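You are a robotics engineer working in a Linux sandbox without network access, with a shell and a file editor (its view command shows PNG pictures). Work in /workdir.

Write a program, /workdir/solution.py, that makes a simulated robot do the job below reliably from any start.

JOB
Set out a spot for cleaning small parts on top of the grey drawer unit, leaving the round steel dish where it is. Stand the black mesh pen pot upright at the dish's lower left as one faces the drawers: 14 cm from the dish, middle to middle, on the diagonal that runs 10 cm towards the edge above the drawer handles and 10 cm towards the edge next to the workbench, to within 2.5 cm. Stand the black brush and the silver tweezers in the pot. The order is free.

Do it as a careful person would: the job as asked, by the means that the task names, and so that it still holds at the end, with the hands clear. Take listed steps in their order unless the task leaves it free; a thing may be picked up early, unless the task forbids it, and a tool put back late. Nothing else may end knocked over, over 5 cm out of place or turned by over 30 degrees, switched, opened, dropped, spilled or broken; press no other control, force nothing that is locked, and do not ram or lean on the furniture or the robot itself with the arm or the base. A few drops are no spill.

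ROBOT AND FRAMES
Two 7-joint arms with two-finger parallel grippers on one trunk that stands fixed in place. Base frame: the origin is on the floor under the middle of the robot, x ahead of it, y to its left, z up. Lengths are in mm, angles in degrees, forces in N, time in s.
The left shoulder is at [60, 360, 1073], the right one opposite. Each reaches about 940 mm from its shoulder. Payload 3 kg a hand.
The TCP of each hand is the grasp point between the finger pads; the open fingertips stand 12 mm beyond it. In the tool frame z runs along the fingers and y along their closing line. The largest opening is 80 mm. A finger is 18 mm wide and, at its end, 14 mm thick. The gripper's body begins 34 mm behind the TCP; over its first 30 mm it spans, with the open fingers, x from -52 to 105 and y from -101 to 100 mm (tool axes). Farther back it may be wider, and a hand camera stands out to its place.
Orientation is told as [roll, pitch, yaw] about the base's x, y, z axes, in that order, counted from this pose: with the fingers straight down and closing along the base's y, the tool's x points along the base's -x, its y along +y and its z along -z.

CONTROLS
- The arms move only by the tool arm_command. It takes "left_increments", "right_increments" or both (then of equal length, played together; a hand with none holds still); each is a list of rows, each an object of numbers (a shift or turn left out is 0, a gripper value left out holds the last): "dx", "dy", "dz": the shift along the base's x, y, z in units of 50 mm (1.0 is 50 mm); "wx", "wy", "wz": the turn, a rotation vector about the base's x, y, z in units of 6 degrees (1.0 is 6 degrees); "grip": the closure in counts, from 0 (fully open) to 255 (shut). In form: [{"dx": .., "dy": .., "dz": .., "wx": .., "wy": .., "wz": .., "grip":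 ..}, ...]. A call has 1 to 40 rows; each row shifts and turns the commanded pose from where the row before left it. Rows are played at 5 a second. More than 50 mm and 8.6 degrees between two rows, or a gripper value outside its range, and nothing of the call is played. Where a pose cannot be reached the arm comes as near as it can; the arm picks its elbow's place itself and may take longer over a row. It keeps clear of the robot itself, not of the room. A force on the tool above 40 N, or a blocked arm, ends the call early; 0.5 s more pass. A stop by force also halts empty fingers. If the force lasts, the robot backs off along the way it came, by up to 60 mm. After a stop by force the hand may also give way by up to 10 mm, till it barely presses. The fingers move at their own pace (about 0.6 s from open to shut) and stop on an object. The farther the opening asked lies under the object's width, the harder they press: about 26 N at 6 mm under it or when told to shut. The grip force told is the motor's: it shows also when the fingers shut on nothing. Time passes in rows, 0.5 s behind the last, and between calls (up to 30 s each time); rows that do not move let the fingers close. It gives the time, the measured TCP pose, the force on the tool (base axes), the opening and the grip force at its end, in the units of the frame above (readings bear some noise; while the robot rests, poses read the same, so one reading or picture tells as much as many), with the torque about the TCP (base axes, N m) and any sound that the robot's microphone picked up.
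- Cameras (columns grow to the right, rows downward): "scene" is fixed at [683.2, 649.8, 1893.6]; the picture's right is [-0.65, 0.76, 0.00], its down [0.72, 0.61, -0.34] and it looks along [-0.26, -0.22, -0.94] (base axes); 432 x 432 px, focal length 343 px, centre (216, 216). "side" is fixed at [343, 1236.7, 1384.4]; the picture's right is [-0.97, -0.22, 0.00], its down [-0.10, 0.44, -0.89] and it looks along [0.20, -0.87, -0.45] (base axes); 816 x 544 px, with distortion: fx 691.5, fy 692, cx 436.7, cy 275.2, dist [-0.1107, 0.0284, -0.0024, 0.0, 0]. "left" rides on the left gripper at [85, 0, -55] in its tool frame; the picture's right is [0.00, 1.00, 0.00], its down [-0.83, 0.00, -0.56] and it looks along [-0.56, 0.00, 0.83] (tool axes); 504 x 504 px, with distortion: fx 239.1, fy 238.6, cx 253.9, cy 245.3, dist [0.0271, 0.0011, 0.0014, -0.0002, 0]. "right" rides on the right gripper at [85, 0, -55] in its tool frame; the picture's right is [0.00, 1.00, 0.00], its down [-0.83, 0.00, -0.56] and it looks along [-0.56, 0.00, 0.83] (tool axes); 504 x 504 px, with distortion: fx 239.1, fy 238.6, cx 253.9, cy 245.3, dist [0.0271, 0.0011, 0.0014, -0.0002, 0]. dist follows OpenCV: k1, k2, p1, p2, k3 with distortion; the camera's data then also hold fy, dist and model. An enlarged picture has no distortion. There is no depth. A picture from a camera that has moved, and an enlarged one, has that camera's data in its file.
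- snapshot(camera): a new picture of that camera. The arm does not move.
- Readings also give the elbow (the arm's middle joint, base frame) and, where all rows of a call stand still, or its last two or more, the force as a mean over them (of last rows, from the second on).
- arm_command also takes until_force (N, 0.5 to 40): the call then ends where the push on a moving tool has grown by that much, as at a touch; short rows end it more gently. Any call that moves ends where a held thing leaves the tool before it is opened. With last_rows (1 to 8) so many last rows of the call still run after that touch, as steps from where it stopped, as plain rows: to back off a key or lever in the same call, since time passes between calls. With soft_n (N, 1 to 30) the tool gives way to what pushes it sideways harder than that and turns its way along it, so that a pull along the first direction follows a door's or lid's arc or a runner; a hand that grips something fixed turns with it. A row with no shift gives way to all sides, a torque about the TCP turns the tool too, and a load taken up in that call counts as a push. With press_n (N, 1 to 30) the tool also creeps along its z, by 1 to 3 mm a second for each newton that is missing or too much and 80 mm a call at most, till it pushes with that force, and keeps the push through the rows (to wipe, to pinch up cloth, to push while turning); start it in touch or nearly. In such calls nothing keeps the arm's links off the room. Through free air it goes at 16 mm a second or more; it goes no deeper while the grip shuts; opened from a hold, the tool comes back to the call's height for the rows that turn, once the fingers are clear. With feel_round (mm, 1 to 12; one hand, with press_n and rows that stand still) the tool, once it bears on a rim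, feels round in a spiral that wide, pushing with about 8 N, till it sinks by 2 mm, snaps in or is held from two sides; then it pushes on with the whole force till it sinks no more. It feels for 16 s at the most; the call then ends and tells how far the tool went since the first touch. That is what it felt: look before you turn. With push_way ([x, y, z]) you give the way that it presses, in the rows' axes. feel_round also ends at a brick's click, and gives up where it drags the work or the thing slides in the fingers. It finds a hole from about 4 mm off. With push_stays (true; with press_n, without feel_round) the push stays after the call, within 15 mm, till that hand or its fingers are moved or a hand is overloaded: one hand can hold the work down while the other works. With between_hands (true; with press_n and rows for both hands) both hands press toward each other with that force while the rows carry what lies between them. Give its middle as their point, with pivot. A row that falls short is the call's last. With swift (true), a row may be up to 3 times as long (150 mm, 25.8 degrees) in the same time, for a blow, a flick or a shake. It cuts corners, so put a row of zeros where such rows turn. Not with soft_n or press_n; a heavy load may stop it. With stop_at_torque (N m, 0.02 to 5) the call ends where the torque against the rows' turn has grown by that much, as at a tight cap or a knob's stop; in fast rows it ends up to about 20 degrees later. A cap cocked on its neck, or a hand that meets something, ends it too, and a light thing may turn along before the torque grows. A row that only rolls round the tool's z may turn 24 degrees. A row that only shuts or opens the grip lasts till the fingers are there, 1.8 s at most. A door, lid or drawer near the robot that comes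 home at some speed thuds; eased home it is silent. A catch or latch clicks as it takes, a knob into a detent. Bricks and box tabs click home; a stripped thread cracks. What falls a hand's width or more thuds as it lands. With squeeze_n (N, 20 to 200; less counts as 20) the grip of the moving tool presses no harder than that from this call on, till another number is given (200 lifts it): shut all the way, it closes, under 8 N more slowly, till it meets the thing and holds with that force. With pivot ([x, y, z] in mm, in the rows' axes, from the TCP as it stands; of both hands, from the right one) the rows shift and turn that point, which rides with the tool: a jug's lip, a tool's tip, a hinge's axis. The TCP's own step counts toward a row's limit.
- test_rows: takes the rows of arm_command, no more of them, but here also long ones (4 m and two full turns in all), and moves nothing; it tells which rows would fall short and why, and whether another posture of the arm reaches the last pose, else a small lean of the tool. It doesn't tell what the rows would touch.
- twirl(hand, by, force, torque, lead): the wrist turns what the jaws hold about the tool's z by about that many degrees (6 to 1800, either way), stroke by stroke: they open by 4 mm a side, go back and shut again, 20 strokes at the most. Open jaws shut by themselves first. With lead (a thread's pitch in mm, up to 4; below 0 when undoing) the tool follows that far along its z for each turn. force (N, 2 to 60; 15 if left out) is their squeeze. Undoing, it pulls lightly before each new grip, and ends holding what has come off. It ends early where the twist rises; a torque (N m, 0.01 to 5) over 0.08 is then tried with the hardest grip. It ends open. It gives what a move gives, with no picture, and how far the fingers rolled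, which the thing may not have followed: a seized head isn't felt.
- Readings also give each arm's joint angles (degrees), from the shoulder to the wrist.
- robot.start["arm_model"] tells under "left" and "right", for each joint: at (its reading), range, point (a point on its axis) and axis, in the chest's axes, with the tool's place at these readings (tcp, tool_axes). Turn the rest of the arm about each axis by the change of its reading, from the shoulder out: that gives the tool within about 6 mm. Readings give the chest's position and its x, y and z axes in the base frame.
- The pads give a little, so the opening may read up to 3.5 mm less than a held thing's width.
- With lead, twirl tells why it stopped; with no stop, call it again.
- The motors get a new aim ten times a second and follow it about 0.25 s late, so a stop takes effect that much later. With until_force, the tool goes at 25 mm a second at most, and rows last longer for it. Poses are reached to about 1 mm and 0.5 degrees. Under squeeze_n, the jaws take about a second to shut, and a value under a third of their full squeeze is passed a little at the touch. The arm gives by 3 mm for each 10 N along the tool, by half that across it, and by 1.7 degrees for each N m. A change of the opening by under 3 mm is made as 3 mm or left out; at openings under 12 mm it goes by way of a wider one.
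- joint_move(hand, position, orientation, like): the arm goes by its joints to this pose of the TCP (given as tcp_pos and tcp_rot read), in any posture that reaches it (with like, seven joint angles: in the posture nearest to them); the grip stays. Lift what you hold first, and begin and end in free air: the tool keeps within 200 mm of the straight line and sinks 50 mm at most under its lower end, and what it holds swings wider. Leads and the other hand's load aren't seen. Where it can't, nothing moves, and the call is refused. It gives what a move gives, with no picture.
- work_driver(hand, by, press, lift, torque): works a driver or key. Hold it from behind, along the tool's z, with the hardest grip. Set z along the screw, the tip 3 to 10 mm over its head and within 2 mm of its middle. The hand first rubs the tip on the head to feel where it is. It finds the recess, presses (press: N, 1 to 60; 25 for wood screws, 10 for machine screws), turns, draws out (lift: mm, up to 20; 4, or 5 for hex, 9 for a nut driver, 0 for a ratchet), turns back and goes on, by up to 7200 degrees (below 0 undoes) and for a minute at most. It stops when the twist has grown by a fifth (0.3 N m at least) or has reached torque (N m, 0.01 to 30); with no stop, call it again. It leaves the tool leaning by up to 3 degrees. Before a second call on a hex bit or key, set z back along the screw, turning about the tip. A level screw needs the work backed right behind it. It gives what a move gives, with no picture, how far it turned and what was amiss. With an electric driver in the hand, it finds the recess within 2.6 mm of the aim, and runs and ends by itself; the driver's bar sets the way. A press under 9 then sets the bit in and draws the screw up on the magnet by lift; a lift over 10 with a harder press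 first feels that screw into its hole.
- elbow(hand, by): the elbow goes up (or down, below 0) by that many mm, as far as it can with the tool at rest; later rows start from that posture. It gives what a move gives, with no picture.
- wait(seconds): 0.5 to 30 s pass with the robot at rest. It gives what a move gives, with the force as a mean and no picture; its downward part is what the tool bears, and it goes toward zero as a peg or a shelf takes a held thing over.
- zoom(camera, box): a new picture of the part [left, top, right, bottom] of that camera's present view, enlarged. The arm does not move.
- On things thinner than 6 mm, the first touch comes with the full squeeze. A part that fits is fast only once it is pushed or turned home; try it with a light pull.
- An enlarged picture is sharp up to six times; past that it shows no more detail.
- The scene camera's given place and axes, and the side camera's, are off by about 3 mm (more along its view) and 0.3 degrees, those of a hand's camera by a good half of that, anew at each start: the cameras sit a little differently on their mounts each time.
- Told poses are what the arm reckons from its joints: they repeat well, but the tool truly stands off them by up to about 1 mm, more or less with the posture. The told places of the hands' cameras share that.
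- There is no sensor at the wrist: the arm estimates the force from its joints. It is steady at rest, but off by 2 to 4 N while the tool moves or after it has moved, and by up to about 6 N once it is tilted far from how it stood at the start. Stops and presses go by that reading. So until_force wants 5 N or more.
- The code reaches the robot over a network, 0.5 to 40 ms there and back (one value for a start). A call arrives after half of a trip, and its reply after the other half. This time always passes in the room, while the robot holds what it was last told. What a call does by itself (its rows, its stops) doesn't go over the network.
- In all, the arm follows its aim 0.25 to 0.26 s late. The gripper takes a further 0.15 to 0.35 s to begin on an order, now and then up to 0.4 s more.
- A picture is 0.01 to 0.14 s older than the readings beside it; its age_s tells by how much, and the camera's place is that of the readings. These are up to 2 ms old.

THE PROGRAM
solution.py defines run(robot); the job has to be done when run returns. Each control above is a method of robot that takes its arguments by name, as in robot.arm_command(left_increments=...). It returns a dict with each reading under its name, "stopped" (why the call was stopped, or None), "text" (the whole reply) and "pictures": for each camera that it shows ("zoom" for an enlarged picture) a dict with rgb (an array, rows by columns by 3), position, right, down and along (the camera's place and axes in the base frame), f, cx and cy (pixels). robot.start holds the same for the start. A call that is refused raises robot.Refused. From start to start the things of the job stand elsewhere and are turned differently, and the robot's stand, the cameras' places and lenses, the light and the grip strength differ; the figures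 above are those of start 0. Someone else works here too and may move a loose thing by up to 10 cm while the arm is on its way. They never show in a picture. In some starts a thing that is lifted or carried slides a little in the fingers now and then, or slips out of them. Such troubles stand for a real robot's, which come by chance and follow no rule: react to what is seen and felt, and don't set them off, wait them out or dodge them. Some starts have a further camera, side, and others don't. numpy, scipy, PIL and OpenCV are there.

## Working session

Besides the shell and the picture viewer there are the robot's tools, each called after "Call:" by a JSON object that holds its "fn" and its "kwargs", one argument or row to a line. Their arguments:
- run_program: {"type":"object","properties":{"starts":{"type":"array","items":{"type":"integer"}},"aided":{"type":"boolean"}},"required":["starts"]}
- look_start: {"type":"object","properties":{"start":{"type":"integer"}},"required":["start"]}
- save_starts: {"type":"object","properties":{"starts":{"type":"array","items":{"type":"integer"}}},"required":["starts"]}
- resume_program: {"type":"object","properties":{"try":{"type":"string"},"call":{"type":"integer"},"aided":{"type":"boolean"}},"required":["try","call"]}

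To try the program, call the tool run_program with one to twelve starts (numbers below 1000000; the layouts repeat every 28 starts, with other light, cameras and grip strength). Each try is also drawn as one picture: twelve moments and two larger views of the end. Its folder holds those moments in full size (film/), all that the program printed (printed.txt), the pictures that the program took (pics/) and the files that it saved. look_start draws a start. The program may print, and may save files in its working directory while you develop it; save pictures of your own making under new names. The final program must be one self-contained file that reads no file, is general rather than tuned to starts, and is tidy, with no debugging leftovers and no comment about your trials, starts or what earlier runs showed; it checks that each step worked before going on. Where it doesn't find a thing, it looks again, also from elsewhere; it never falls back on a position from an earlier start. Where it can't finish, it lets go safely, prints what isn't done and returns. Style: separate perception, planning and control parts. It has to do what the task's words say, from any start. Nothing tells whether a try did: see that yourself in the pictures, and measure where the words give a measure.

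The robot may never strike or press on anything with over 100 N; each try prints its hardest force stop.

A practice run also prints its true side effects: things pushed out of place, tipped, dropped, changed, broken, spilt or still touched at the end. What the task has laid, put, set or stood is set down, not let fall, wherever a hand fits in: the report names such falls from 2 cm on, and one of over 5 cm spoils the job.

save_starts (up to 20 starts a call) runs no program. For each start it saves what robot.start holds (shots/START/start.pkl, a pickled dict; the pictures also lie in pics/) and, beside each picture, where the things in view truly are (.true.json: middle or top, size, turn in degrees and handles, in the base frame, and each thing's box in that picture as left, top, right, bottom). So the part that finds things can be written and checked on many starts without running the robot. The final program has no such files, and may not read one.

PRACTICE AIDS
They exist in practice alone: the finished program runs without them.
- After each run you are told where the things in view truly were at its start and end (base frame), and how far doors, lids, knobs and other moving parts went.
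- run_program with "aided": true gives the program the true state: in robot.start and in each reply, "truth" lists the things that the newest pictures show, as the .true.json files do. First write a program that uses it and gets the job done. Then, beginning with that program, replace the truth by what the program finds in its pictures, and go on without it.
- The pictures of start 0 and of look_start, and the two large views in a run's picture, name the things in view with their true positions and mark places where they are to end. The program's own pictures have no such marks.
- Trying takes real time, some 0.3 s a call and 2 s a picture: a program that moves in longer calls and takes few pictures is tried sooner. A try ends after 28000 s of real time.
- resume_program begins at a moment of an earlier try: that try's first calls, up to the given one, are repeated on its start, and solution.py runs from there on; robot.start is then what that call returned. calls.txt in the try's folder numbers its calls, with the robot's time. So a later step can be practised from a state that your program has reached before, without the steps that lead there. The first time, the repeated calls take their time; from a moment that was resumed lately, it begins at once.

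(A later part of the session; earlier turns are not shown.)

```bash
cd /workdir && cat src/3_control.py; cat src/dev.py; cat sb.py
```

```text
# ------------------------------------------------------------------------------------------
# Control
# ------------------------------------------------------------------------------------------

FAST, CARRY, SLOW, FEEL = (45.0, 8.0), (25.0, 6.0), (12.0, 3.0), (2.0, 1.0)    # mm, degrees a row
MAX_ROWS = 40
TOUCH_FORCES = (7.0, 11.0, 15.0)
HOLDING = (1.2, 22.0)       # shut fingers with an opening outside this range hold nothing
PLACED = (10.0, 17.0)       # how far from its goal the pot may be left, empty and filled
MAX_STEPS = 32


class Setback(Exception):
    """A step did not work; the job goes on from a new look at the things."""


class Body:
    """The robot's arms and cameras, with their latest readings."""

    def __init__(self, robot):
        self.robot = robot
        self.reading = start = robot.start
        self.chains = {side: Chain(start["arm_model"][side], start["chest position"],
                                   start["chest axes"]) for side in SIDES}
        self.trail = []                     # the poses passed since the last grip

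    def pose(self, side):
        turn = Rotation.from_euler("xyz", self.reading[side + "_tcp_rot"], degrees=True)
        return np.array([*self.reading[side + "_tcp_pos"], *turn.as_euler("ZXY", degrees=True)])

    def opening(self, side):
        return float(self.reading[side + "_opening"])

    def arms(self):
        return {side: ArmState(self.chains[side], self.pose(side),
                               np.array(self.reading[side + "_joint angles"], float),
                               self.opening(side)) for side in SIDES}

    def path(self, side, waypoints, pace):
        """The poses from the present one through the waypoints, a row apart."""
        start, waypoints = self.pose(side), np.array(waypoints, float)
        waypoints[:, 3] -= 360 * np.round((waypoints[0, 3] - start[3]) / 360)
        corners = np.vstack([start, waypoints])
        distinct = np.abs(np.diff(corners, axis=0)).max(axis=1) > 0.05
        distinct[-1] = True
        return np.vstack([start, subdivide(corners[np.append(True, distinct)], *pace)])

    @staticmethod
    def rows(poses):
        axes = tool_axes(poses)
        turns = Rotation.from_matrix(axes[1:] @ np.swapaxes(axes[:-1], 1, 2)).as_rotvec(degrees=True)
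        steps = np.hstack([np.diff(poses[:, :3], axis=0) / 50, turns / 6])
        return [dict(zip(("dx", "dy", "dz", "wx", "wy", "wz"), map(float, step))) for step in steps]

    def reaches(self, side, waypoints):
        rows = self.rows(self.path(side, waypoints, (110.0, 25.0)))
        try:
            return "every row is in reach" in self.robot.test_rows(**{side + "_increments": rows})["text"]
        except self.robot.Refused:
            return False

    def play(self, side, rows, **options):
        """Plays rows and tells why they were stopped, if they were."""
        for first in range(0, len(rows), MAX_ROWS):
            self.reading = self.robot.arm_command(
                **{side + "_increments": rows[first:first + MAX_ROWS]}, **options)
            if self.reading["stopped"]:
                return self.reading["stopped"]
        return None

    def travel(self, side, waypoints, pace, opening=None, **options):
        """Goes through the waypoints, and tells why it was stopped and how far short it is."""
        poses = self.path(side, waypoints, pace)
        rows = self.rows(poses)
        if opening is not None:
            rows[0]["grip"] = grip_counts(opening)
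        stopped = self.play(side, rows, **options)
        offsets = poses - self.pose(side)
        offsets[:, 3] = wrap(offsets[:, 3])
        self.trail += list(poses[1:np.linalg.norm(offsets, axis=1).argmin() + 1])
        return stopped, float(np.linalg.norm(offsets[-1, :3]))

    def move(self, side, waypoints, pace=FAST, opening=None):
        """Moves through free air; it is a setback if the hand does not arrive."""
        stopped, short = self.travel(side, waypoints, pace, opening)
        if stopped or short > 8:
            raise Setback(f"the {side} hand did not arrive ({stopped or 'it fell short'})")

    def rise(self, side, by, pace=CARRY):
        self.move(side, [shifted(self.pose(side), UP * by)], pace)

    def feel(self, side, target, slack=2.5, pace=FEEL):
        """Moves gently to the target or to a touch, and tells how far short it stopped.

        Friction in the joints can pass for a light touch, so an early one is tried more firmly.
        """
        for force in TOUCH_FORCES:
            stopped, short = self.travel(side, [target], pace, until_force=force)
            if not stopped or short < slack:
                break
        return short

    def grip(self, side, opening):
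        """Opens or shuts the fingers, a little higher if their tips catch on the top."""
        if self.play(side, [{"grip": grip_counts(opening)}]):
            self.play(side, [{"dz": 1.5 / 50}, {}, {"grip": grip_counts(opening)}])
        self.trail = [self.pose(side)]

    def holds(self, side):
        return HOLDING[0] < self.opening(side) < HOLDING[1]

    def retrace(self, side):
        """Goes back along the way that the hand has come since its last grip."""
        way = np.array(self.trail[::-1])
        way[:, 3] = np.unwrap(way[:, 3], period=360)
        end = way[-1].copy()
        way[:, 2] = np.maximum(way[:, 2], end[2] + 10)
        self.move(side, way, CARRY)
        self.feel(side, end)

    def snapshot(self, camera):
        return self.robot.snapshot(camera=camera)["pictures"][camera]

    def zoom(self, camera, box):
        return self.robot.zoom(camera=camera, box=[int(edge) for edge in box])["pictures"]["zoom"]


def grip_counts(opening):
    return int(round(255 * (1 - np.clip(opening / FULL_OPENING, 0, 1))))


class Job:
    """Does whatever step is still missing, looking anew before each one."""

    def __init__(self, robot):
        self.body = Body(robot)
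        self.eyes = Eyes(self.body)
        self.world = None
        self.holding = None                 # the side that has a thing in its fingers
        self.handled = None                 # the stick that last left the top, and how it may stand
        self.lost = set()
        self.failures = 0                   # steps in a row that did not work
        self.doubts = Counter()             # how often in a row each thing seemed to have moved
        self.shifts = Counter()             # how often each thing was moved only to make room

    @property
    def planner(self):
        return Planner(self.world, self.body.arms(), 0.5 * max(self.failures - 1, 0))

    # -- the course of the job ---------------------------------------------------------

    def run(self):
        if self.find_room():
            for remaining in range(MAX_STEPS, -1, -1):
                try:
                    self.survey()
                    step = self.next_step()
                    if step is None or not remaining:
                        break
                    step()
                    self.failures = 0
                except (Setback, self.body.robot.Refused) as setback:
                    print("Setback:", setback)
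                    self.failures += 1
                    self.let_go()
        for item in self.undone():
            print("Not done:", item)

    def next_step(self):
        world, planner = self.world, self.planner
        if world.pot is None or world.dish is None:
            return None
        if distance(world.pot, world.goal) > PLACED[bool(world.potted)]:
            for stick in world.lying:
                if self.shifts[stick.kind] < 3 and planner.in_the_way(stick):
                    step = self.shifting(stick.kind)
                    if step:
                        return step
            return partial(self.move_pot, world.goal)
        for stick in world.lying if self.failures < 6 else world.lying[::-1]:
            plan = self.usable(planner.head_pick(stick.kind), 2.5 + 2 * self.shifts[stick.kind])
            if plan:
                return partial(self.stand_in_pot, stick.kind, plan)
            step = self.shifting(stick.kind)
            if step:
                return step
            if self.shifts[POT] < 2 and planner.in_the_way(stick):
                self.shifts[POT] += 1
                return partial(self.move_pot, planner.spare_spot())
        return None

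    def shifting(self, kind):
        """A step that brings a stick to a handier place, or None."""
        if self.shifts[kind] < 6:
            for step, plans in ((self.lay_handier, self.planner.any_pick),
                                (self.rake_free, self.planner.rake_start)):
                plan = self.usable(plans(kind))
                if plan:
                    return partial(step, kind, plan)
        return None

    def undone(self):
        world = self.world
        if world is None:
            return ["the drawer unit was not found, so nothing was touched"]
        items = [f"the {thing.name} was not found" for thing in (DISH, POT) if thing not in world.places]
        if not items and distance(world.pot, world.goal) > GOAL_TOLERANCE:
            items.append(f"the pot is {distance(world.pot, world.goal):.0f} mm from its place")
        return items + [f"the {kind.name} could not be stood in the pot"
                        for kind in KINDS if kind not in world.potted]

    def usable(self, plans, limit=np.inf):
        """The best of the plans that the robot itself finds in reach."""
        for plan in plans[:10]:
            if plan.cost < limit and self.body.reaches(plan.side, np.vstack([plan.route, plan.work])):
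                return plan
        return None

    def need(self, plans, purpose):
        plan = self.usable(plans)
        if plan is None:
            raise Setback(f"there is no clear way to {purpose}")
        return plan

    # -- looking -----------------------------------------------------------------------

    def find_room(self):
        """Finds the top, first as the arms stand and then with the arms drawn back."""
        eyes, pictures = self.eyes, self.body.robot.start["pictures"]
        views = [eyes.view(pictures[camera]) for camera in ("scene", *SIDES)]
        self.world = eyes.find_room(views)
        if self.world is None:
            for side in SIDES:
                self.body.travel(side, [shifted(self.body.pose(side), [-80, 0, 60])], CARRY)
        else:
            self.park()
        views = [eyes.snapshot(camera) for camera in ("scene", *SIDES)] + views
        self.world = eyes.find_room(views) or self.world
        return self.world is not None

    def park(self):
        """Draws both arms back from the top, as far as there is a way."""
        body = self.body
        for side, attempt in product(SIDES, range(3)):
            if np.abs(body.pose(side) - PARK[side]).max() > 60:
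                plan = self.usable(self.planner.park(side))
                if plan:
                    body.travel(side, plan.route, FAST)
                else:
                    body.travel(side, [shifted(body.pose(side), UP * 70)], CARRY)

    def survey(self):
        """Finds everything anew: from above, and what is not seen there with a hand camera."""
        eyes, world = self.eyes, self.world
        self.park()
        before, eyes.mouth = eyes.mouth, None
        missing = eyes.survey(world, (DISH, POT))
        filled_up = before is not None and eyes.mouth is not None \
            and changed_area(before, eyes.mouth) > 80
        sticks = [kind for kind in (BRUSH, TWEEZERS) if kind not in {*world.potted, *self.lost}]
        missing += eyes.survey(world, sticks)
        if self.handled and self.handled.kind in missing and filled_up:
            world.potted[self.handled.kind] = self.handled
            missing.remove(self.handled.kind)
        self.handled = None
        if world.dish is not None:
            missing = [thing for thing in missing
                       if thing not in KINDS or not eyes.search_dish(world, thing)]
        for spot in product((150, -130), (-130, 130)):
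            plan = missing and self.usable(self.planner.look(world.top.base(spot)))
            if plan:
                self.body.move(plan.side, plan.route)
                missing = eyes.search(plan.side, world, missing, world.top.base(spot))
                self.park()
        self.lost.update(missing)

    # -- gripping and letting go -------------------------------------------------------

    def approach(self, thing, plan):
        """Closes in on a thing while the hand camera corrects the way; gives the thing's place."""
        body, world, side, grip = self.body, self.world, plan.side, plan.choice
        body.move(side, plan.route, opening=grip.opening)
        self.check_place(side, thing)
        for height in (35.0 if thing is POT or world.places[thing].propped else 22.0, 0.0):
            place = world.places[thing]
            pose = grip.pose(place)
            if np.isinf(self.planner.hand_cost(pose[None], grip.opening, ignore={thing} - {POT})):
                raise Setback(f"there is no room for the fingers at the {thing.name}")
            if height:
                body.move(side, [shifted(pose, UP * height)], CARRY)
            elif body.feel(side, pose) > 2.5:
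                raise Setback(f"the fingers met something over the {thing.name}")
            if self.doubts[thing] < 3:      # else the closest views seem to mislead
                self.check_place(side, thing)
        self.doubts[thing] = 0
        return place

    def check_place(self, side, thing):
        if not self.eyes.refine(side, self.world, thing) and self.doubts[thing] < 3:
            self.doubts[thing] += 1
            raise Setback(f"the {thing.name} is no longer where it was")

    def pick(self, thing, plan):
        """Takes hold of a thing, and gives the balls that cover it in the tool frame."""
        place = self.approach(thing, plan)
        self.body.grip(plan.side, 0)
        self.holding = plan.side
        self.check_hold(thing)
        return (pot_load if thing is POT else stick_load)(self.body.pose(plan.side), place)

    def check_hold(self, thing):
        if not self.body.holds(self.holding):
            raise Setback(f"the {thing.name} is not in the fingers")

    def release(self, opening, rise):
        side, self.holding = self.holding, None
        self.body.grip(side, max(opening, self.body.opening(side) + 8))
        self.body.travel(side, [shifted(self.body.pose(side), rise)], CARRY)

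    def let_go(self):
        """After a setback, puts what is still held back where it was taken, and opens the hand."""
        if self.holding is None:
            return
        try:
            if self.body.holds(self.holding):
                self.body.retrace(self.holding)
        except (Setback, self.body.robot.Refused) as setback:
            print("Setback:", setback)
        self.release(STICK_OPENINGS[1], UP * 50)

    # -- the steps ---------------------------------------------------------------------

    def move_pot(self, target):
        body, world = self.body, self.world
        plan = self.need(self.planner.pot_pick(target), "the pot's rim")
        side, from_dish = plan.side, target - world.dish
        load = self.pick(POT, plan)
        self.eyes.glance(world, DISH)
        plan = self.need(self.planner.pot_carry(side, load, world.dish + from_dish), "carry the pot")
        turn = Rotation.from_euler("z", plan.work[-1, 3] - body.pose(side)[3], degrees=True)
        body.move(side, plan.route[:1], SLOW)
        body.move(side, plan.route[1:], CARRY)
        self.check_hold(POT)
        body.feel(side, shifted(plan.work[-1], -2 * UP), 5.0)      # sooner if it has slid down
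        world.places[POT] = world.dish + from_dish
        world.potted = {kind: Stick(kind, turn.apply(stick.head), turn.apply(stick.foot))
                        for kind, stick in world.potted.items()}
        self.release(RIM_OPENING - 6, UP * 70)

    def stand_in_pot(self, kind, plan):
        body, world, side = self.body, self.world, plan.side
        load = self.pick(kind, plan)
        plan = self.need(self.planner.insertions(side, kind, load), "the pot's mouth")
        self.handled = settled(kind, plan.work[-1], load, world.pot)
        body.rise(side, 25, SLOW)
        body.move(side, np.vstack([plan.route, plan.work[1]]), CARRY)
        self.check_hold(kind)
        pot = self.eyes.rim_below(side, world)
        if pot is None:
            raise Setback("the pot is no longer where it was")
        gate, end = shifted(plan.work[1:], at_height(pot - world.pot, 0))
        world.places[POT] = pot
        body.move(side, [gate], SLOW)
        if body.feel(side, end, 8.0, (5.0, 1.0)) > 18:
            raise Setback(f"the {kind.name} met something in the pot")
        self.check_hold(kind)
        del world.places[kind]
        self.release(kind.release, UP * 20 - 50 * tool_axes(end)[:, 2])

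    def lay_handier(self, kind, plan):
        body, side = self.body, plan.side
        load = self.pick(kind, plan)
        plan = self.need(self.planner.lay_down(side, kind, load), f"lay the {kind.name} down")
        body.rise(side, 25, SLOW)
        body.move(side, np.vstack([plan.route, shifted(plan.work[-1], UP * 12)]), CARRY)
        self.check_hold(kind)
        body.feel(side, plan.work[-1])
        self.shifts[kind] += 1
        self.world.places[kind] = Stick(kind, *to_base(plan.work[-1], load[[0, -1], :3]))
        self.release(STICK_OPENINGS[1], UP * 60)

    def rake_free(self, kind, plan):
        body, side = self.body, plan.side
        self.approach(kind, plan)
        plan = self.need(self.planner.rake(side, kind, plan.choice), f"draw the {kind.name} free")
        self.shifts[kind] += 1
        self.world.places[kind] = plan.choice
        body.feel(side, plan.work[-1], pace=(5.0, 1.0))
        back = (plan.route[0] - plan.work[-1])[:3]
        body.move(side, [shifted(body.pose(side), 15 * back / np.linalg.norm(back) + UP * rise)
                         for rise in (5, 60)], SLOW)


def run(robot):
    Job(robot).run()


_LOG=open('log.txt','w')
_print=print
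def print(*a):
    _print(*a,file=_LOG,flush=True)
    if str(a[0])[:1] not in ' ': _print(*a)
import pickle as _pk, time as _tm, traceback as _tb
_RECS=[]
def _rec(body,cam,zoom,pic):
    _RECS.append(dict(cam=cam,zoom=zoom,pic=pic,reading={k:v for k,v in body.reading.items() if k not in('pictures','text','truth','arm_model')}))
    print(f'  pic#{len(_RECS)-1} {cam}{" zoom" if zoom else ""}')
    return pic
_sn,_zo=Body.snapshot,Body.zoom
Body.snapshot=lambda s,c:_rec(s,c,False,_sn(s,c))
Body.zoom=lambda s,c,b:_rec(s,c,True,_zo(s,c,b))
def _fmt(p):
    if p is None: return 'None'
    if isinstance(p,Stick): return f'c={np.round(p.centre,1).tolist()} h={p.heading:.1f}'
    if isinstance(p,Top): return f'c={np.round(p.centre,1).tolist()} h={p.heading:.1f}'
    return str(np.round(p,1).tolist())
def _wrap(name,label):
    f=globals()[name]
    def g(*a,**k):
        r=f(*a,**k); print(f'   {label(*a,**k)} {_fmt(r.place)} s={r.score:.2f}'); return r
    globals()[name]=g
_wrap('find_stick',lambda v,k,t,n,r:f'{k.name} near {np.round(n).tolist()} r{r:.0f}:')
_wrap('find_round',lambda v,c,t,n,r,*x,**y:f'{c.__name__[:-9]} near {np.round(n).tolist()} r{r:.0f}:')
_wrap('find_top',lambda v:'top:')
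_ca=changed_area
def changed_area(a,b):
    r=_ca(a,b); print('   mouth change',r); return r
_play=Body.play
def _p(self,side,rows,**o):
    s=_play(self,side,rows,**o); r=self.reading
    print(f" t={r['time']:.1f} {side[0]} n={len(rows)} {'UF' if o else ''} pose={np.round(self.pose(side),1).tolist()} q={np.round(r[side+'_joint angles']).astype(int).tolist()} F={r[side+'_ft_force']} open={r[side+'_opening']}", ('STOP '+s.split(';')[0].replace('the force on the tool changed by as much as was asked','TOUCH')) if s else '', [l for l in r['text'].split('\n') if 'sound' in l or 'short' in l] or '')
    return s
Body.play=_p
_STATES=[]
def _plain(p): return (p.head.copy(),p.foot.copy()) if isinstance(p,Stick) else np.array(p)
def _state(job):
    w=job.world
    _STATES.append(dict(top=(w.top.centre,w.top.heading),places={k.name:_plain(v) for k,v in w.places.items()},potted={k.name:_plain(v) for k,v in w.potted.items()},reading={k:v for k,v in job.body.reading.items() if k not in('pictures','text','truth','arm_model')},offset=job.eyes.offset,load=getattr(job,'_load',None)))
    return len(_STATES)-1
_pi=Job.pick
def _pick(self,*a):
    self._load=_pi(self,*a); return self._load
Job.pick=_pick
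_us=Job.usable
def _u(self,plans,limit=np.inf):
    p=_us(self,plans,limit); print(f' plans S{_state(self)}',len(plans),[(q.side[0],round(float(q.cost),2)) for q in plans[:4]],'->',None if p is None else ([i for i,q in enumerate(plans) if q is p],p.choice),'cpu',round(_tm.process_time(),1)); return p
Job.usable=_u
def _step(name):
    f=getattr(Job,name)
    def g(self,*a):
        print(' STEP',name,[getattr(x,'name',None) or (np.round(x).tolist() if isinstance(x,np.ndarray) else '') for x in a]); return f(self,*a)
    setattr(Job,name,g)
for _n in ('move_pot','stand_in_pot','lay_handier','rake_free','survey'): _step(_n)
_run=run
def run(robot):
    try: _run(robot)
    except Exception:
        print('CRASH',_tb.format_exc()[-900:])
    finally:
        for r in _RECS:
            r['pic']=dict(r['pic']); r['pic']['rgb']=cv2.imencode('.png',r['pic']['rgb'])[1]
        _pk.dump(dict(start={k:v for k,v in robot.start.items() if k!='pictures'},recs=_RECS,states=_STATES),open('recs.pkl','wb'))
_wrap('find_on_dish',lambda *a:f'{a[2].name} on dish:')
import sys,re,glob
for run in sys.argv[1:]:
    L=[l for l in open(f'runs/{run}/log.txt').read().split('\n')]
    print('==',run,' '.join(re.sub(r"[\[\]', ]+",'',l[6:]).replace('stand_in_pot','IN:').replace('lay_handier','LAY:').replace('rake_free','RAKE:')[:14] if 'STEP' in l else '!' for l in L if ('STEP' in l and 'survey' not in l) or l.startswith('Setback')))
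    for i,l in enumerate(L):
        if l.startswith(('Setback','Not done','CRASH')):
            prev=[x for x in L[:i] if 'pic#' not in x][-2:]; pic=[x for x in L[:i] if 'pic#' in x][-1].split()[0]
            kind=re.search('brush|tweezers|pot',[x for x in L[:i] if 'STEP' in x and 'survey' not in x][-1].replace('in_pot',''))[0]
            last=[x for x in L[:i] if f'   {kind} near' in x and float(x[-4:])>0.5][-1]
            nxt=[x for x in L[i:] if f'   {kind} near' in x and float(x[-4:])>0.5][:1]
            t=[x for x in L[:i] if x.startswith(' t=')][-1]
            f=lambda x:x.split(':')[1].strip()
            print('  ',l[9:42],pic,re.search(r'pose=(\[.*?\])',t)[1],re.search(r'open=\S+',t)[0],'| was',f(last),'| now',[f(x) for x in nxt],'|',f(prev[-1]) if 'near' in prev[-1] else '')
```

Call:
{"fn": "run_program", "kwargs": {
  "starts": [72,73,74,84,85,86,87,88,89,90,91,92]
}}

```text
start 72: the program ran to its end; ended at 142 s after 115 calls; force stops 0; side effects: none; picture: runs/019_start72/film.png
truly, at the start (base frame, mm): pen pot middle [394.0, -42.0, 849.0], turned -65.0 degrees; top of the drawer unit top [622.0, -141.0, 800.0], turned 135.0 degrees; antistatic brush middle [771.0, -192.0, 809.0], turned -23.0 degrees; tweezers middle [329.0, -147.0, 803.0], turned -48.0 degrees; extractor fan middle [724.0, 337.0, 896.0], turned to -0.0 degrees (shut 0.0, open 360.0); fume extractor middle [721.0, 339.0, 890.0], turned -135.0 degrees; extractor key middle [658.0, 321.0, 828.0], slid to -0.0 (shut 0.0, open 2.0); steel parts dish middle [637.0, -262.0, 815.0], turned 135.0 degrees
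truly, at the end (base frame, mm): pen pot middle [639.0, -124.0, 849.0], turned -63.0 degrees; top of the drawer unit top [622.0, -141.0, 800.0], turned 135.0 degrees; antistatic brush middle [632.0, -124.0, 862.0], turned -86.0 degrees; tweezers middle [643.0, -110.0, 860.0], turned -105.0 degrees
truly, parts that move: extractor fan turns from 0 (shut) to 360 (open) degrees: -0 at the start, -0 to -0 on the way, -0 at the end; extractor key slides from 0 (shut) to 2 (open) mm: -0 at the start, -0 to -0 on the way, -0 at the end; top drawer slides from 0 (shut) to 475 (open) mm: 0 at the start, 0 to 0 on the way, 0 at the end; second drawer slides from 0 (shut) to 475 (open) mm: 0 at the start, 0 to 0 on the way, 0 at the end; third drawer slides from 0 (shut) to 475 (open) mm: 0 at the start, 0 to 0 on the way, 0 at the end

start 73: the program ran to its end; ended at 139 s after 114 calls; force stops 0; side effects: none; picture: runs/019_start73/film.png
truly, at the start (base frame, mm): pen pot middle [494.0, 99.0, 849.0], turned 36.0 degrees; top of the drawer unit top [693.0, -71.0, 800.0], turned 135.0 degrees; antistatic brush middle [831.0, -181.0, 809.0], turned -153.0 degrees; tweezers middle [529.0, -41.0, 803.0], turned 16.0 degrees; steel parts dish middle [699.0, -80.0, 815.0], turned 135.0 degrees; extractor fan middle [795.0, 408.0, 896.0], turned to -0.0 degrees (shut 0.0, open 360.0); extractor key middle [728.0, 392.0, 828.0], slid to -0.0 (shut 0.0, open 2.0); fume extractor middle [792.0, 410.0, 890.0], turned -135.0 degrees
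truly, at the end (base frame, mm): pen pot middle [700.0, 63.0, 849.0], turned 39.0 degrees; top of the drawer unit top [693.0, -71.0, 800.0], turned 135.0 degrees; antistatic brush middle [694.0, 63.0, 862.0], turned 93.0 degrees; tweezers middle [711.0, 49.0, 861.0], turned 134.0 degrees
truly, parts that move: extractor fan turns from 0 (shut) to 360 (open) degrees: -0 at the start, -0 to -0 on the way, -0 at the end; extractor key slides from 0 (shut) to 2 (open) mm: -0 at the start, -0 to -0 on the way, -0 at the end; top drawer slides from 0 (shut) to 475 (open) mm: 0 at the start, 0 to 0 on the way, 0 at the end; second drawer slides from 0 (shut) to 475 (open) mm: 0 at the start, 0 to 0 on the way, 0 at the end; third drawer slides from 0 (shut) to 475 (open) mm: 0 at the start, 0 to 0 on the way, 0 at the end

start 74: the program ran to its end; ended at 206 s after 168 calls; force stops 0; side effects: none; picture: runs/019_start74/film.png
truly, at the start (base frame, mm): pen pot middle [351.0, -175.0, 849.0], turned -171.0 degrees; top of the drawer unit top [622.0, -141.0, 800.0], turned 135.0 degrees; antistatic brush middle [793.0, -101.0, 809.0], turned 99.0 degrees; tweezers middle [518.0, -6.0, 803.0], turned 29.0 degrees; steel parts dish middle [598.0, -269.0, 815.0], turned 135.0 degrees
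truly, at the end (base frame, mm): pen pot middle [599.0, -127.0, 849.0], turned -170.0 degrees; top of the drawer unit top [622.0, -141.0, 800.0], turned 135.0 degrees; antistatic brush middle [595.0, -127.0, 862.0], turned -72.0 degrees; tweezers middle [612.0, -130.0, 859.0], turned -180.0 degrees; sponge middle [460.0, 530.0, 816.0]; alcohol pad tin middle [541.0, 470.0, 809.0], turned -135.0 degrees
truly, parts that move: top drawer slides from 0 (shut) to 475 (open) mm: 0 at the start, 0 to 0 on the way, 0 at the end; second drawer slides from 0 (shut) to 475 (open) mm: 0 at the start, 0 to 0 on the way, 0 at the end; extractor key slides from 0 (shut) to 2 (open) mm: -0 at the start, -0 to -0 on the way, -0 at the end; extractor fan turns from 0 (shut) to 360 (open) degrees: -0 at the start, -0 to -0 on the way, -0 at the end; third drawer slides from 0 (shut) to 475 (open) mm: 0 at the start, 0 to 0 on the way, 0 at the end
Setback: the left hand did not arrive (stopped in row 16 (left hand): the held thing left the tool; the commanded pose is now the measured one)
Setback: the left hand did not arrive (stopped in row 5 (left hand): the held thing left the tool; the commanded pose is now the measured one)
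Setback: the brush is no longer where it was

start 84: the program ran to its end; ended at 145 s after 127 calls; force stops 0; side effects: none; picture: runs/019_start84/film.png
truly, at the start (base frame, mm): pen pot middle [346.0, 257.0, 849.0], turned 73.0 degrees; top of the drawer unit top [540.0, 440.0, 800.0], turned 180.0 degrees; antistatic brush middle [625.0, 664.0, 809.0], turned -28.0 degrees; tweezers middle [375.0, 520.0, 803.0], turned 117.0 degrees; extractor fan middle [274.0, 850.0, 896.0], turned to -0.0 degrees (shut 0.0, open 360.0); fume extractor middle [270.0, 850.0, 890.0], turned -90.0 degrees; extractor key middle [238.0, 792.0, 828.0], slid to -0.0 (shut 0.0, open 2.0)
truly, at the end (base frame, mm): pen pot middle [427.0, 379.0, 849.0], turned 75.0 degrees; top of the drawer unit top [540.0, 440.0, 800.0], turned 180.0 degrees; antistatic brush middle [436.0, 376.0, 863.0], turned -111.0 degrees; tweezers middle [427.0, 378.0, 855.0], turned 73.0 degrees; steel parts dish middle [525.0, 277.0, 815.0], turned 180.0 degrees
truly, parts that move: extractor fan turns from 0 (shut) to 360 (open) degrees: -0 at the start, -0 to -0 on the way, -0 at the end; extractor key slides from 0 (shut) to 2 (open) mm: -0 at the start, -0 to -0 on the way, -0 at the end; top drawer slides from 0 (shut) to 475 (open) mm: 0 at the start, 0 to 0 on the way, 0 at the end; second drawer slides from 0 (shut) to 475 (open) mm: 0 at the start, 0 to 0 on the way, 0 at the end; third drawer slides from 0 (shut) to 475 (open) mm: 0 at the start, 0 to 0 on the way, 0 at the end
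Setback: the brush is no longer where it was

start 85: the program ran to its end; ended at 149 s after 117 calls; force stops 0; side effects: none; picture: runs/019_start85/film.png
truly, at the start (base frame, mm): pen pot middle [540.0, 28.0, 849.0], turned 24.0 degrees; top of the drawer unit top [728.0, -106.0, 800.0], turned 135.0 degrees; antistatic brush middle [878.0, 19.0, 809.0], turned 154.0 degrees; tweezers middle [501.0, -192.0, 803.0], turned -45.0 degrees; extractor fan middle [830.0, 372.0, 896.0], turned to -0.0 degrees (shut 0.0, open 360.0); fume extractor middle [827.0, 375.0, 890.0], turned -135.0 degrees; extractor key middle [764.0, 356.0, 828.0], slid to -0.0 (shut 0.0, open 2.0); steel parts dish middle [684.0, -86.0, 815.0], turned 135.0 degrees; alcohol pad tin middle [647.0, 506.0, 809.0], turned -135.0 degrees
truly, at the end (base frame, mm): pen pot middle [686.0, 52.0, 849.0], turned 27.0 degrees; top of the drawer unit top [728.0, -106.0, 800.0], turned 135.0 degrees; antistatic brush middle [676.0, 51.0, 863.0], turned 95.0 degrees; tweezers middle [685.0, 59.0, 857.0], turned -81.0 degrees
truly, parts that move: extractor fan turns from 0 (shut) to 360 (open) degrees: -0 at the start, -0 to -0 on the way, -0 at the end; extractor key slides from 0 (shut) to 2 (open) mm: -0 at the start, -0 to -0 on the way, -0 at the end; top drawer slides from 0 (shut) to 475 (open) mm: 0 at the start, 0 to 0 on the way, 0 at the end; second drawer slides from 0 (shut) to 475 (open) mm: 0 at the start, 0 to 0 on the way, 0 at the end; third drawer slides from 0 (shut) to 475 (open) mm: 0 at the start, 0 to 0 on the way, 0 at the end

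start 86: the program ran to its end; ended at 149 s after 128 calls; force stops 0; side effects: none; picture: runs/019_start86/film.png
truly, at the start (base frame, mm): pen pot middle [422.0, -165.0, 849.0], turned 130.0 degrees; top of the drawer unit top [658.0, -106.0, 800.0], turned 135.0 degrees; antistatic brush middle [777.0, -211.0, 809.0], turned 91.0 degrees; tweezers middle [486.0, -260.0, 803.0], turned -76.0 degrees; steel parts dish middle [643.0, -136.0, 815.0], turned 135.0 degrees
truly, at the end (base frame, mm): pen pot middle [645.0, 4.0, 849.0], turned 134.0 degrees; top of the drawer unit top [658.0, -106.0, 800.0], turned 135.0 degrees; antistatic brush middle [642.0, 3.0, 863.0], turned 119.0 degrees; tweezers middle [656.0, 10.0, 859.0], turned -150.0 degrees; sponge middle [495.0, 566.0, 816.0]
truly, parts that move: top drawer slides from 0 (shut) to 475 (open) mm: 0 at the start, 0 to 0 on the way, 0 at the end; second drawer slides from 0 (shut) to 475 (open) mm: 0 at the start, 0 to 0 on the way, 0 at the end; extractor key slides from 0 (shut) to 2 (open) mm: -0 at the start, -0 to -0 on the way, -0 at the end; extractor fan turns from 0 (shut) to 360 (open) degrees: -0 at the start, -0 to -0 on the way, -0 at the end; third drawer slides from 0 (shut) to 475 (open) mm: 0 at the start, 0 to 0 on the way, 0 at the end
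Setback: the right hand did not arrive (stopped in row 1 (right hand): the held thing left the tool; the commanded pose is now the measured one)
Setback: the tweezers is no longer where it was

start 87: the program ran to its end; ended at 135 s after 114 calls; force stops 0; side effects: none; picture: runs/019_start87/film.png
truly, at the start (base frame, mm): pen pot middle [407.0, -4.0, 849.0], turned -140.0 degrees; top of the drawer unit top [658.0, -106.0, 800.0], turned 135.0 degrees; antistatic brush middle [650.0, 137.0, 809.0], turned -171.0 degrees; tweezers middle [328.0, -68.0, 803.0], turned 155.0 degrees; extractor fan middle [759.0, 372.0, 896.0], turned to -0.0 degrees (shut 0.0, open 360.0); steel parts dish middle [585.0, -144.0, 815.0], turned 135.0 degrees; fume extractor middle [757.0, 375.0, 890.0], turned -135.0 degrees; extractor key middle [693.0, 356.0, 828.0], slid to -0.0 (shut 0.0, open 2.0)
truly, at the end (base frame, mm): pen pot middle [586.0, -6.0, 849.0], turned -141.0 degrees; top of the drawer unit top [658.0, -106.0, 800.0], turned 135.0 degrees; antistatic brush middle [581.0, -1.0, 862.0], turned -131.0 degrees; tweezers middle [589.0, -6.0, 855.0], turned -137.0 degrees; sponge middle [495.0, 566.0, 816.0]
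truly, parts that move: extractor fan turns from 0 (shut) to 360 (open) degrees: -0 at the start, -0 to -0 on the way, -0 at the end; extractor key slides from 0 (shut) to 2 (open) mm: -0 at the start, -0 to -0 on the way, -0 at the end; top drawer slides from 0 (shut) to 475 (open) mm: 0 at the start, 0 to 0 on the way, 0 at the end; second drawer slides from 0 (shut) to 475 (open) mm: 0 at the start, 0 to 0 on the way, 0 at the end; third drawer slides from 0 (shut) to 475 (open) mm: 0 at the start, 0 to 0 on the way, 0 at the end; temperature dial turns from 0 (shut) to 250 (open) degrees: 0 at the start, 0 to 0 on the way, 0 at the end

start 88: the program ran to its end; ended at 169 s after 135 calls; force stops 0; side effects: none; picture: runs/019_start88/film.png
truly, at the start (base frame, mm): pen pot middle [429.0, -224.0, 849.0], turned -13.0 degrees; top of the drawer unit top [658.0, -177.0, 800.0], turned 135.0 degrees; antistatic brush middle [748.0, 4.0, 809.0], turned -139.0 degrees; tweezers middle [645.0, 41.0, 803.0], turned 170.0 degrees; extractor fan middle [759.0, 301.0, 896.0], turned to -0.0 degrees (shut 0.0, open 360.0); fume extractor middle [757.0, 304.0, 890.0], turned -135.0 degrees; extractor key middle [693.0, 286.0, 828.0], slid to -0.0 (shut 0.0, open 2.0); steel parts dish middle [670.0, -262.0, 815.0], turned 135.0 degrees
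truly, at the end (base frame, mm): pen pot middle [673.0, -123.0, 849.0], turned -15.0 degrees; top of the drawer unit top [658.0, -177.0, 800.0], turned 135.0 degrees; antistatic brush middle [662.0, -122.0, 863.0], turned -91.0 degrees; tweezers middle [676.0, -125.0, 855.0], turned -152.0 degrees
truly, parts that move: extractor fan turns from 0 (shut) to 360 (open) degrees: -0 at the start, -0 to -0 on the way, -0 at the end; extractor key slides from 0 (shut) to 2 (open) mm: -0 at the start, -0 to -0 on the way, -0 at the end; top drawer slides from 0 (shut) to 475 (open) mm: 0 at the start, 0 to 0 on the way, 0 at the end; second drawer slides from 0 (shut) to 475 (open) mm: 0 at the start, 0 to 0 on the way, 0 at the end; temperature dial turns from 0 (shut) to 250 (open) degrees: 0 at the start, 0 to 0 on the way, 0 at the end; third drawer slides from 0 (shut) to 475 (open) mm: 0 at the start, 0 to 0 on the way, 0 at the end

start 89: the program ran to its end; ended at 112 s after 93 calls; force stops 0; side effects: none; picture: runs/019_start89/film.png
truly, at the start (base frame, mm): pen pot middle [462.0, -34.0, 849.0], turned -40.0 degrees; top of the drawer unit top [658.0, -106.0, 800.0], turned 135.0 degrees; antistatic brush middle [713.0, 135.0, 809.0], turned 156.0 degrees; tweezers middle [557.0, 84.0, 803.0], turned 63.0 degrees; extractor fan middle [759.0, 372.0, 896.0], turned to -0.0 degrees (shut 0.0, open 360.0); extractor key middle [693.0, 356.0, 828.0], slid to -0.0 (shut 0.0, open 2.0); fume extractor middle [757.0, 375.0, 890.0], turned -135.0 degrees; steel parts dish middle [653.0, -181.0, 815.0], turned 135.0 degrees
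truly, at the end (base frame, mm): pen pot middle [656.0, -40.0, 849.0], turned -40.0 degrees; top of the drawer unit top [658.0, -106.0, 800.0], turned 135.0 degrees; antistatic brush middle [660.0, -34.0, 862.0], turned 147.0 degrees; tweezers middle [657.0, -54.0, 859.0], turned 89.0 degrees; sponge middle [495.0, 566.0, 816.0]
truly, parts that move: extractor fan turns from 0 (shut) to 360 (open) degrees: -0 at the start, -0 to -0 on the way, -0 at the end; extractor key slides from 0 (shut) to 2 (open) mm: -0 at the start, -0 to -0 on the way, -0 at the end; top drawer slides from 0 (shut) to 475 (open) mm: 0 at the start, 0 to 0 on the way, 0 at the end; second drawer slides from 0 (shut) to 475 (open) mm: 0 at the start, 0 to 0 on the way, 0 at the end; third drawer slides from 0 (shut) to 475 (open) mm: 0 at the start, 0 to 0 on the way, 0 at the end

start 90: the program ran to its end; ended at 733 s after 701 calls; force stops 0; side effects: none; picture: runs/019_start90/film.png
truly, at the start (base frame, mm): pen pot middle [492.0, -112.0, 849.0], turned 75.0 degrees; top of the drawer unit top [693.0, -141.0, 800.0], turned 135.0 degrees; antistatic brush middle [836.0, -316.0, 809.0], turned -98.0 degrees; tweezers middle [592.0, 143.0, 803.0], turned -10.0 degrees; extractor key middle [728.0, 321.0, 828.0], slid to -0.0 (shut 0.0, open 2.0); extractor fan middle [795.0, 337.0, 896.0], turned to -0.0 degrees (shut 0.0, open 360.0); steel parts dish middle [692.0, -187.0, 815.0], turned 135.0 degrees; fume extractor middle [792.0, 339.0, 890.0], turned -135.0 degrees
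truly, at the end (base frame, mm): pen pot middle [692.0, -63.0, 849.0], turned 141.0 degrees; top of the drawer unit top [693.0, -141.0, 800.0], turned 135.0 degrees; antistatic brush middle [700.0, -353.0, 809.0], turned -150.0 degrees; tweezers middle [592.0, 143.0, 803.0], turned -10.0 degrees; sponge middle [530.0, 530.0, 816.0]
truly, parts that move: extractor key slides from 0 (shut) to 2 (open) mm: -0 at the start, -0 to -0 on the way, -0 at the end; extractor fan turns from 0 (shut) to 360 (open) degrees: -0 at the start, -0 to -0 on the way, -0 at the end; top drawer slides from 0 (shut) to 475 (open) mm: 0 at the start, 0 to 0 on the way, 0 at the end; second drawer slides from 0 (shut) to 475 (open) mm: 0 at the start, 0 to 0 on the way, 0 at the end; third drawer slides from 0 (shut) to 475 (open) mm: 0 at the start, 0 to 0 on the way, 0 at the end
Not done: the tweezers could not be stood in the pot
Not done: the brush could not be stood in the pot

start 91: the program ran to its end; ended at 177 s after 133 calls; force stops 0; side effects: none; picture: runs/019_start91/film.png
truly, at the start (base frame, mm): pen pot middle [409.0, -105.0, 849.0], turned -124.0 degrees; top of the drawer unit top [622.0, -141.0, 800.0], turned 135.0 degrees; antistatic brush middle [653.0, 68.0, 809.0], turned -130.0 degrees; tweezers middle [457.0, 51.0, 803.0], turned 63.0 degrees; extractor fan middle [724.0, 337.0, 896.0], turned to -0.0 degrees (shut 0.0, open 360.0); fume extractor middle [721.0, 339.0, 890.0], turned -135.0 degrees; extractor key middle [658.0, 321.0, 828.0], slid to -0.0 (shut 0.0, open 2.0); steel parts dish middle [551.0, -200.0, 815.0], turned 135.0 degrees
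truly, at the end (base frame, mm): pen pot middle [551.0, -59.0, 849.0], turned -121.0 degrees; top of the drawer unit top [622.0, -141.0, 800.0], turned 135.0 degrees; antistatic brush middle [538.0, -50.0, 865.0], turned -136.0 degrees; tweezers middle [542.0, -67.0, 858.0], turned 20.0 degrees; sponge middle [460.0, 530.0, 816.0]; alcohol pad tin middle [541.0, 470.0, 809.0], turned -135.0 degrees
truly, parts that move: extractor fan turns from 0 (shut) to 360 (open) degrees: -0 at the start, -0 to -0 on the way, -0 at the end; extractor key slides from 0 (shut) to 2 (open) mm: -0 at the start, -0 to -0 on the way, -0 at the end; top drawer slides from 0 (shut) to 475 (open) mm: 0 at the start, 0 to 0 on the way, 0 at the end; second drawer slides from 0 (shut) to 475 (open) mm: 0 at the start, 0 to 0 on the way, 0 at the end; third drawer slides from 0 (shut) to 475 (open) mm: 0 at the start, 0 to 0 on the way, 0 at the end

start 92: the program ran to its end; ended at 126 s after 108 calls; force stops 0; side effects: none; picture: runs/019_start92/film.png
truly, at the start (base frame, mm): pen pot middle [437.0, -171.0, 849.0], turned -114.0 degrees; top of the drawer unit top [658.0, -106.0, 800.0], turned 135.0 degrees; antistatic brush middle [745.0, -248.0, 809.0], turned -145.0 degrees; tweezers middle [388.0, -10.0, 803.0], turned -76.0 degrees
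truly, at the end (base frame, mm): pen pot middle [686.0, 125.0, 849.0], turned -143.0 degrees; top of the drawer unit top [658.0, -106.0, 800.0], turned 135.0 degrees; antistatic brush middle [686.0, 124.0, 863.0], turned 15.0 degrees; tweezers middle [692.0, 139.0, 859.0], turned -116.0 degrees; sponge middle [495.0, 566.0, 816.0]
truly, parts that move: top drawer slides from 0 (shut) to 475 (open) mm: 0 at the start, 0 to 0 on the way, 0 at the end; second drawer slides from 0 (shut) to 475 (open) mm: 0 at the start, 0 to 0 on the way, 0 at the end; extractor key slides from 0 (shut) to 2 (open) mm: -0 at the start, -0 to -0 on the way, -0 at the end; extractor fan turns from 0 (shut) to 360 (open) degrees: -0 at the start, -0 to -0 on the way, -0 at the end; temperature dial turns from 0 (shut) to 250 (open) degrees: 0 at the start, 0 to 0 on the way, 0 at the end; third drawer slides from 0 (shut) to 475 (open) mm: 0 at the start, 0 to 0 on the way, 0 at the end
Setback: the tweezers is no longer where it was
```

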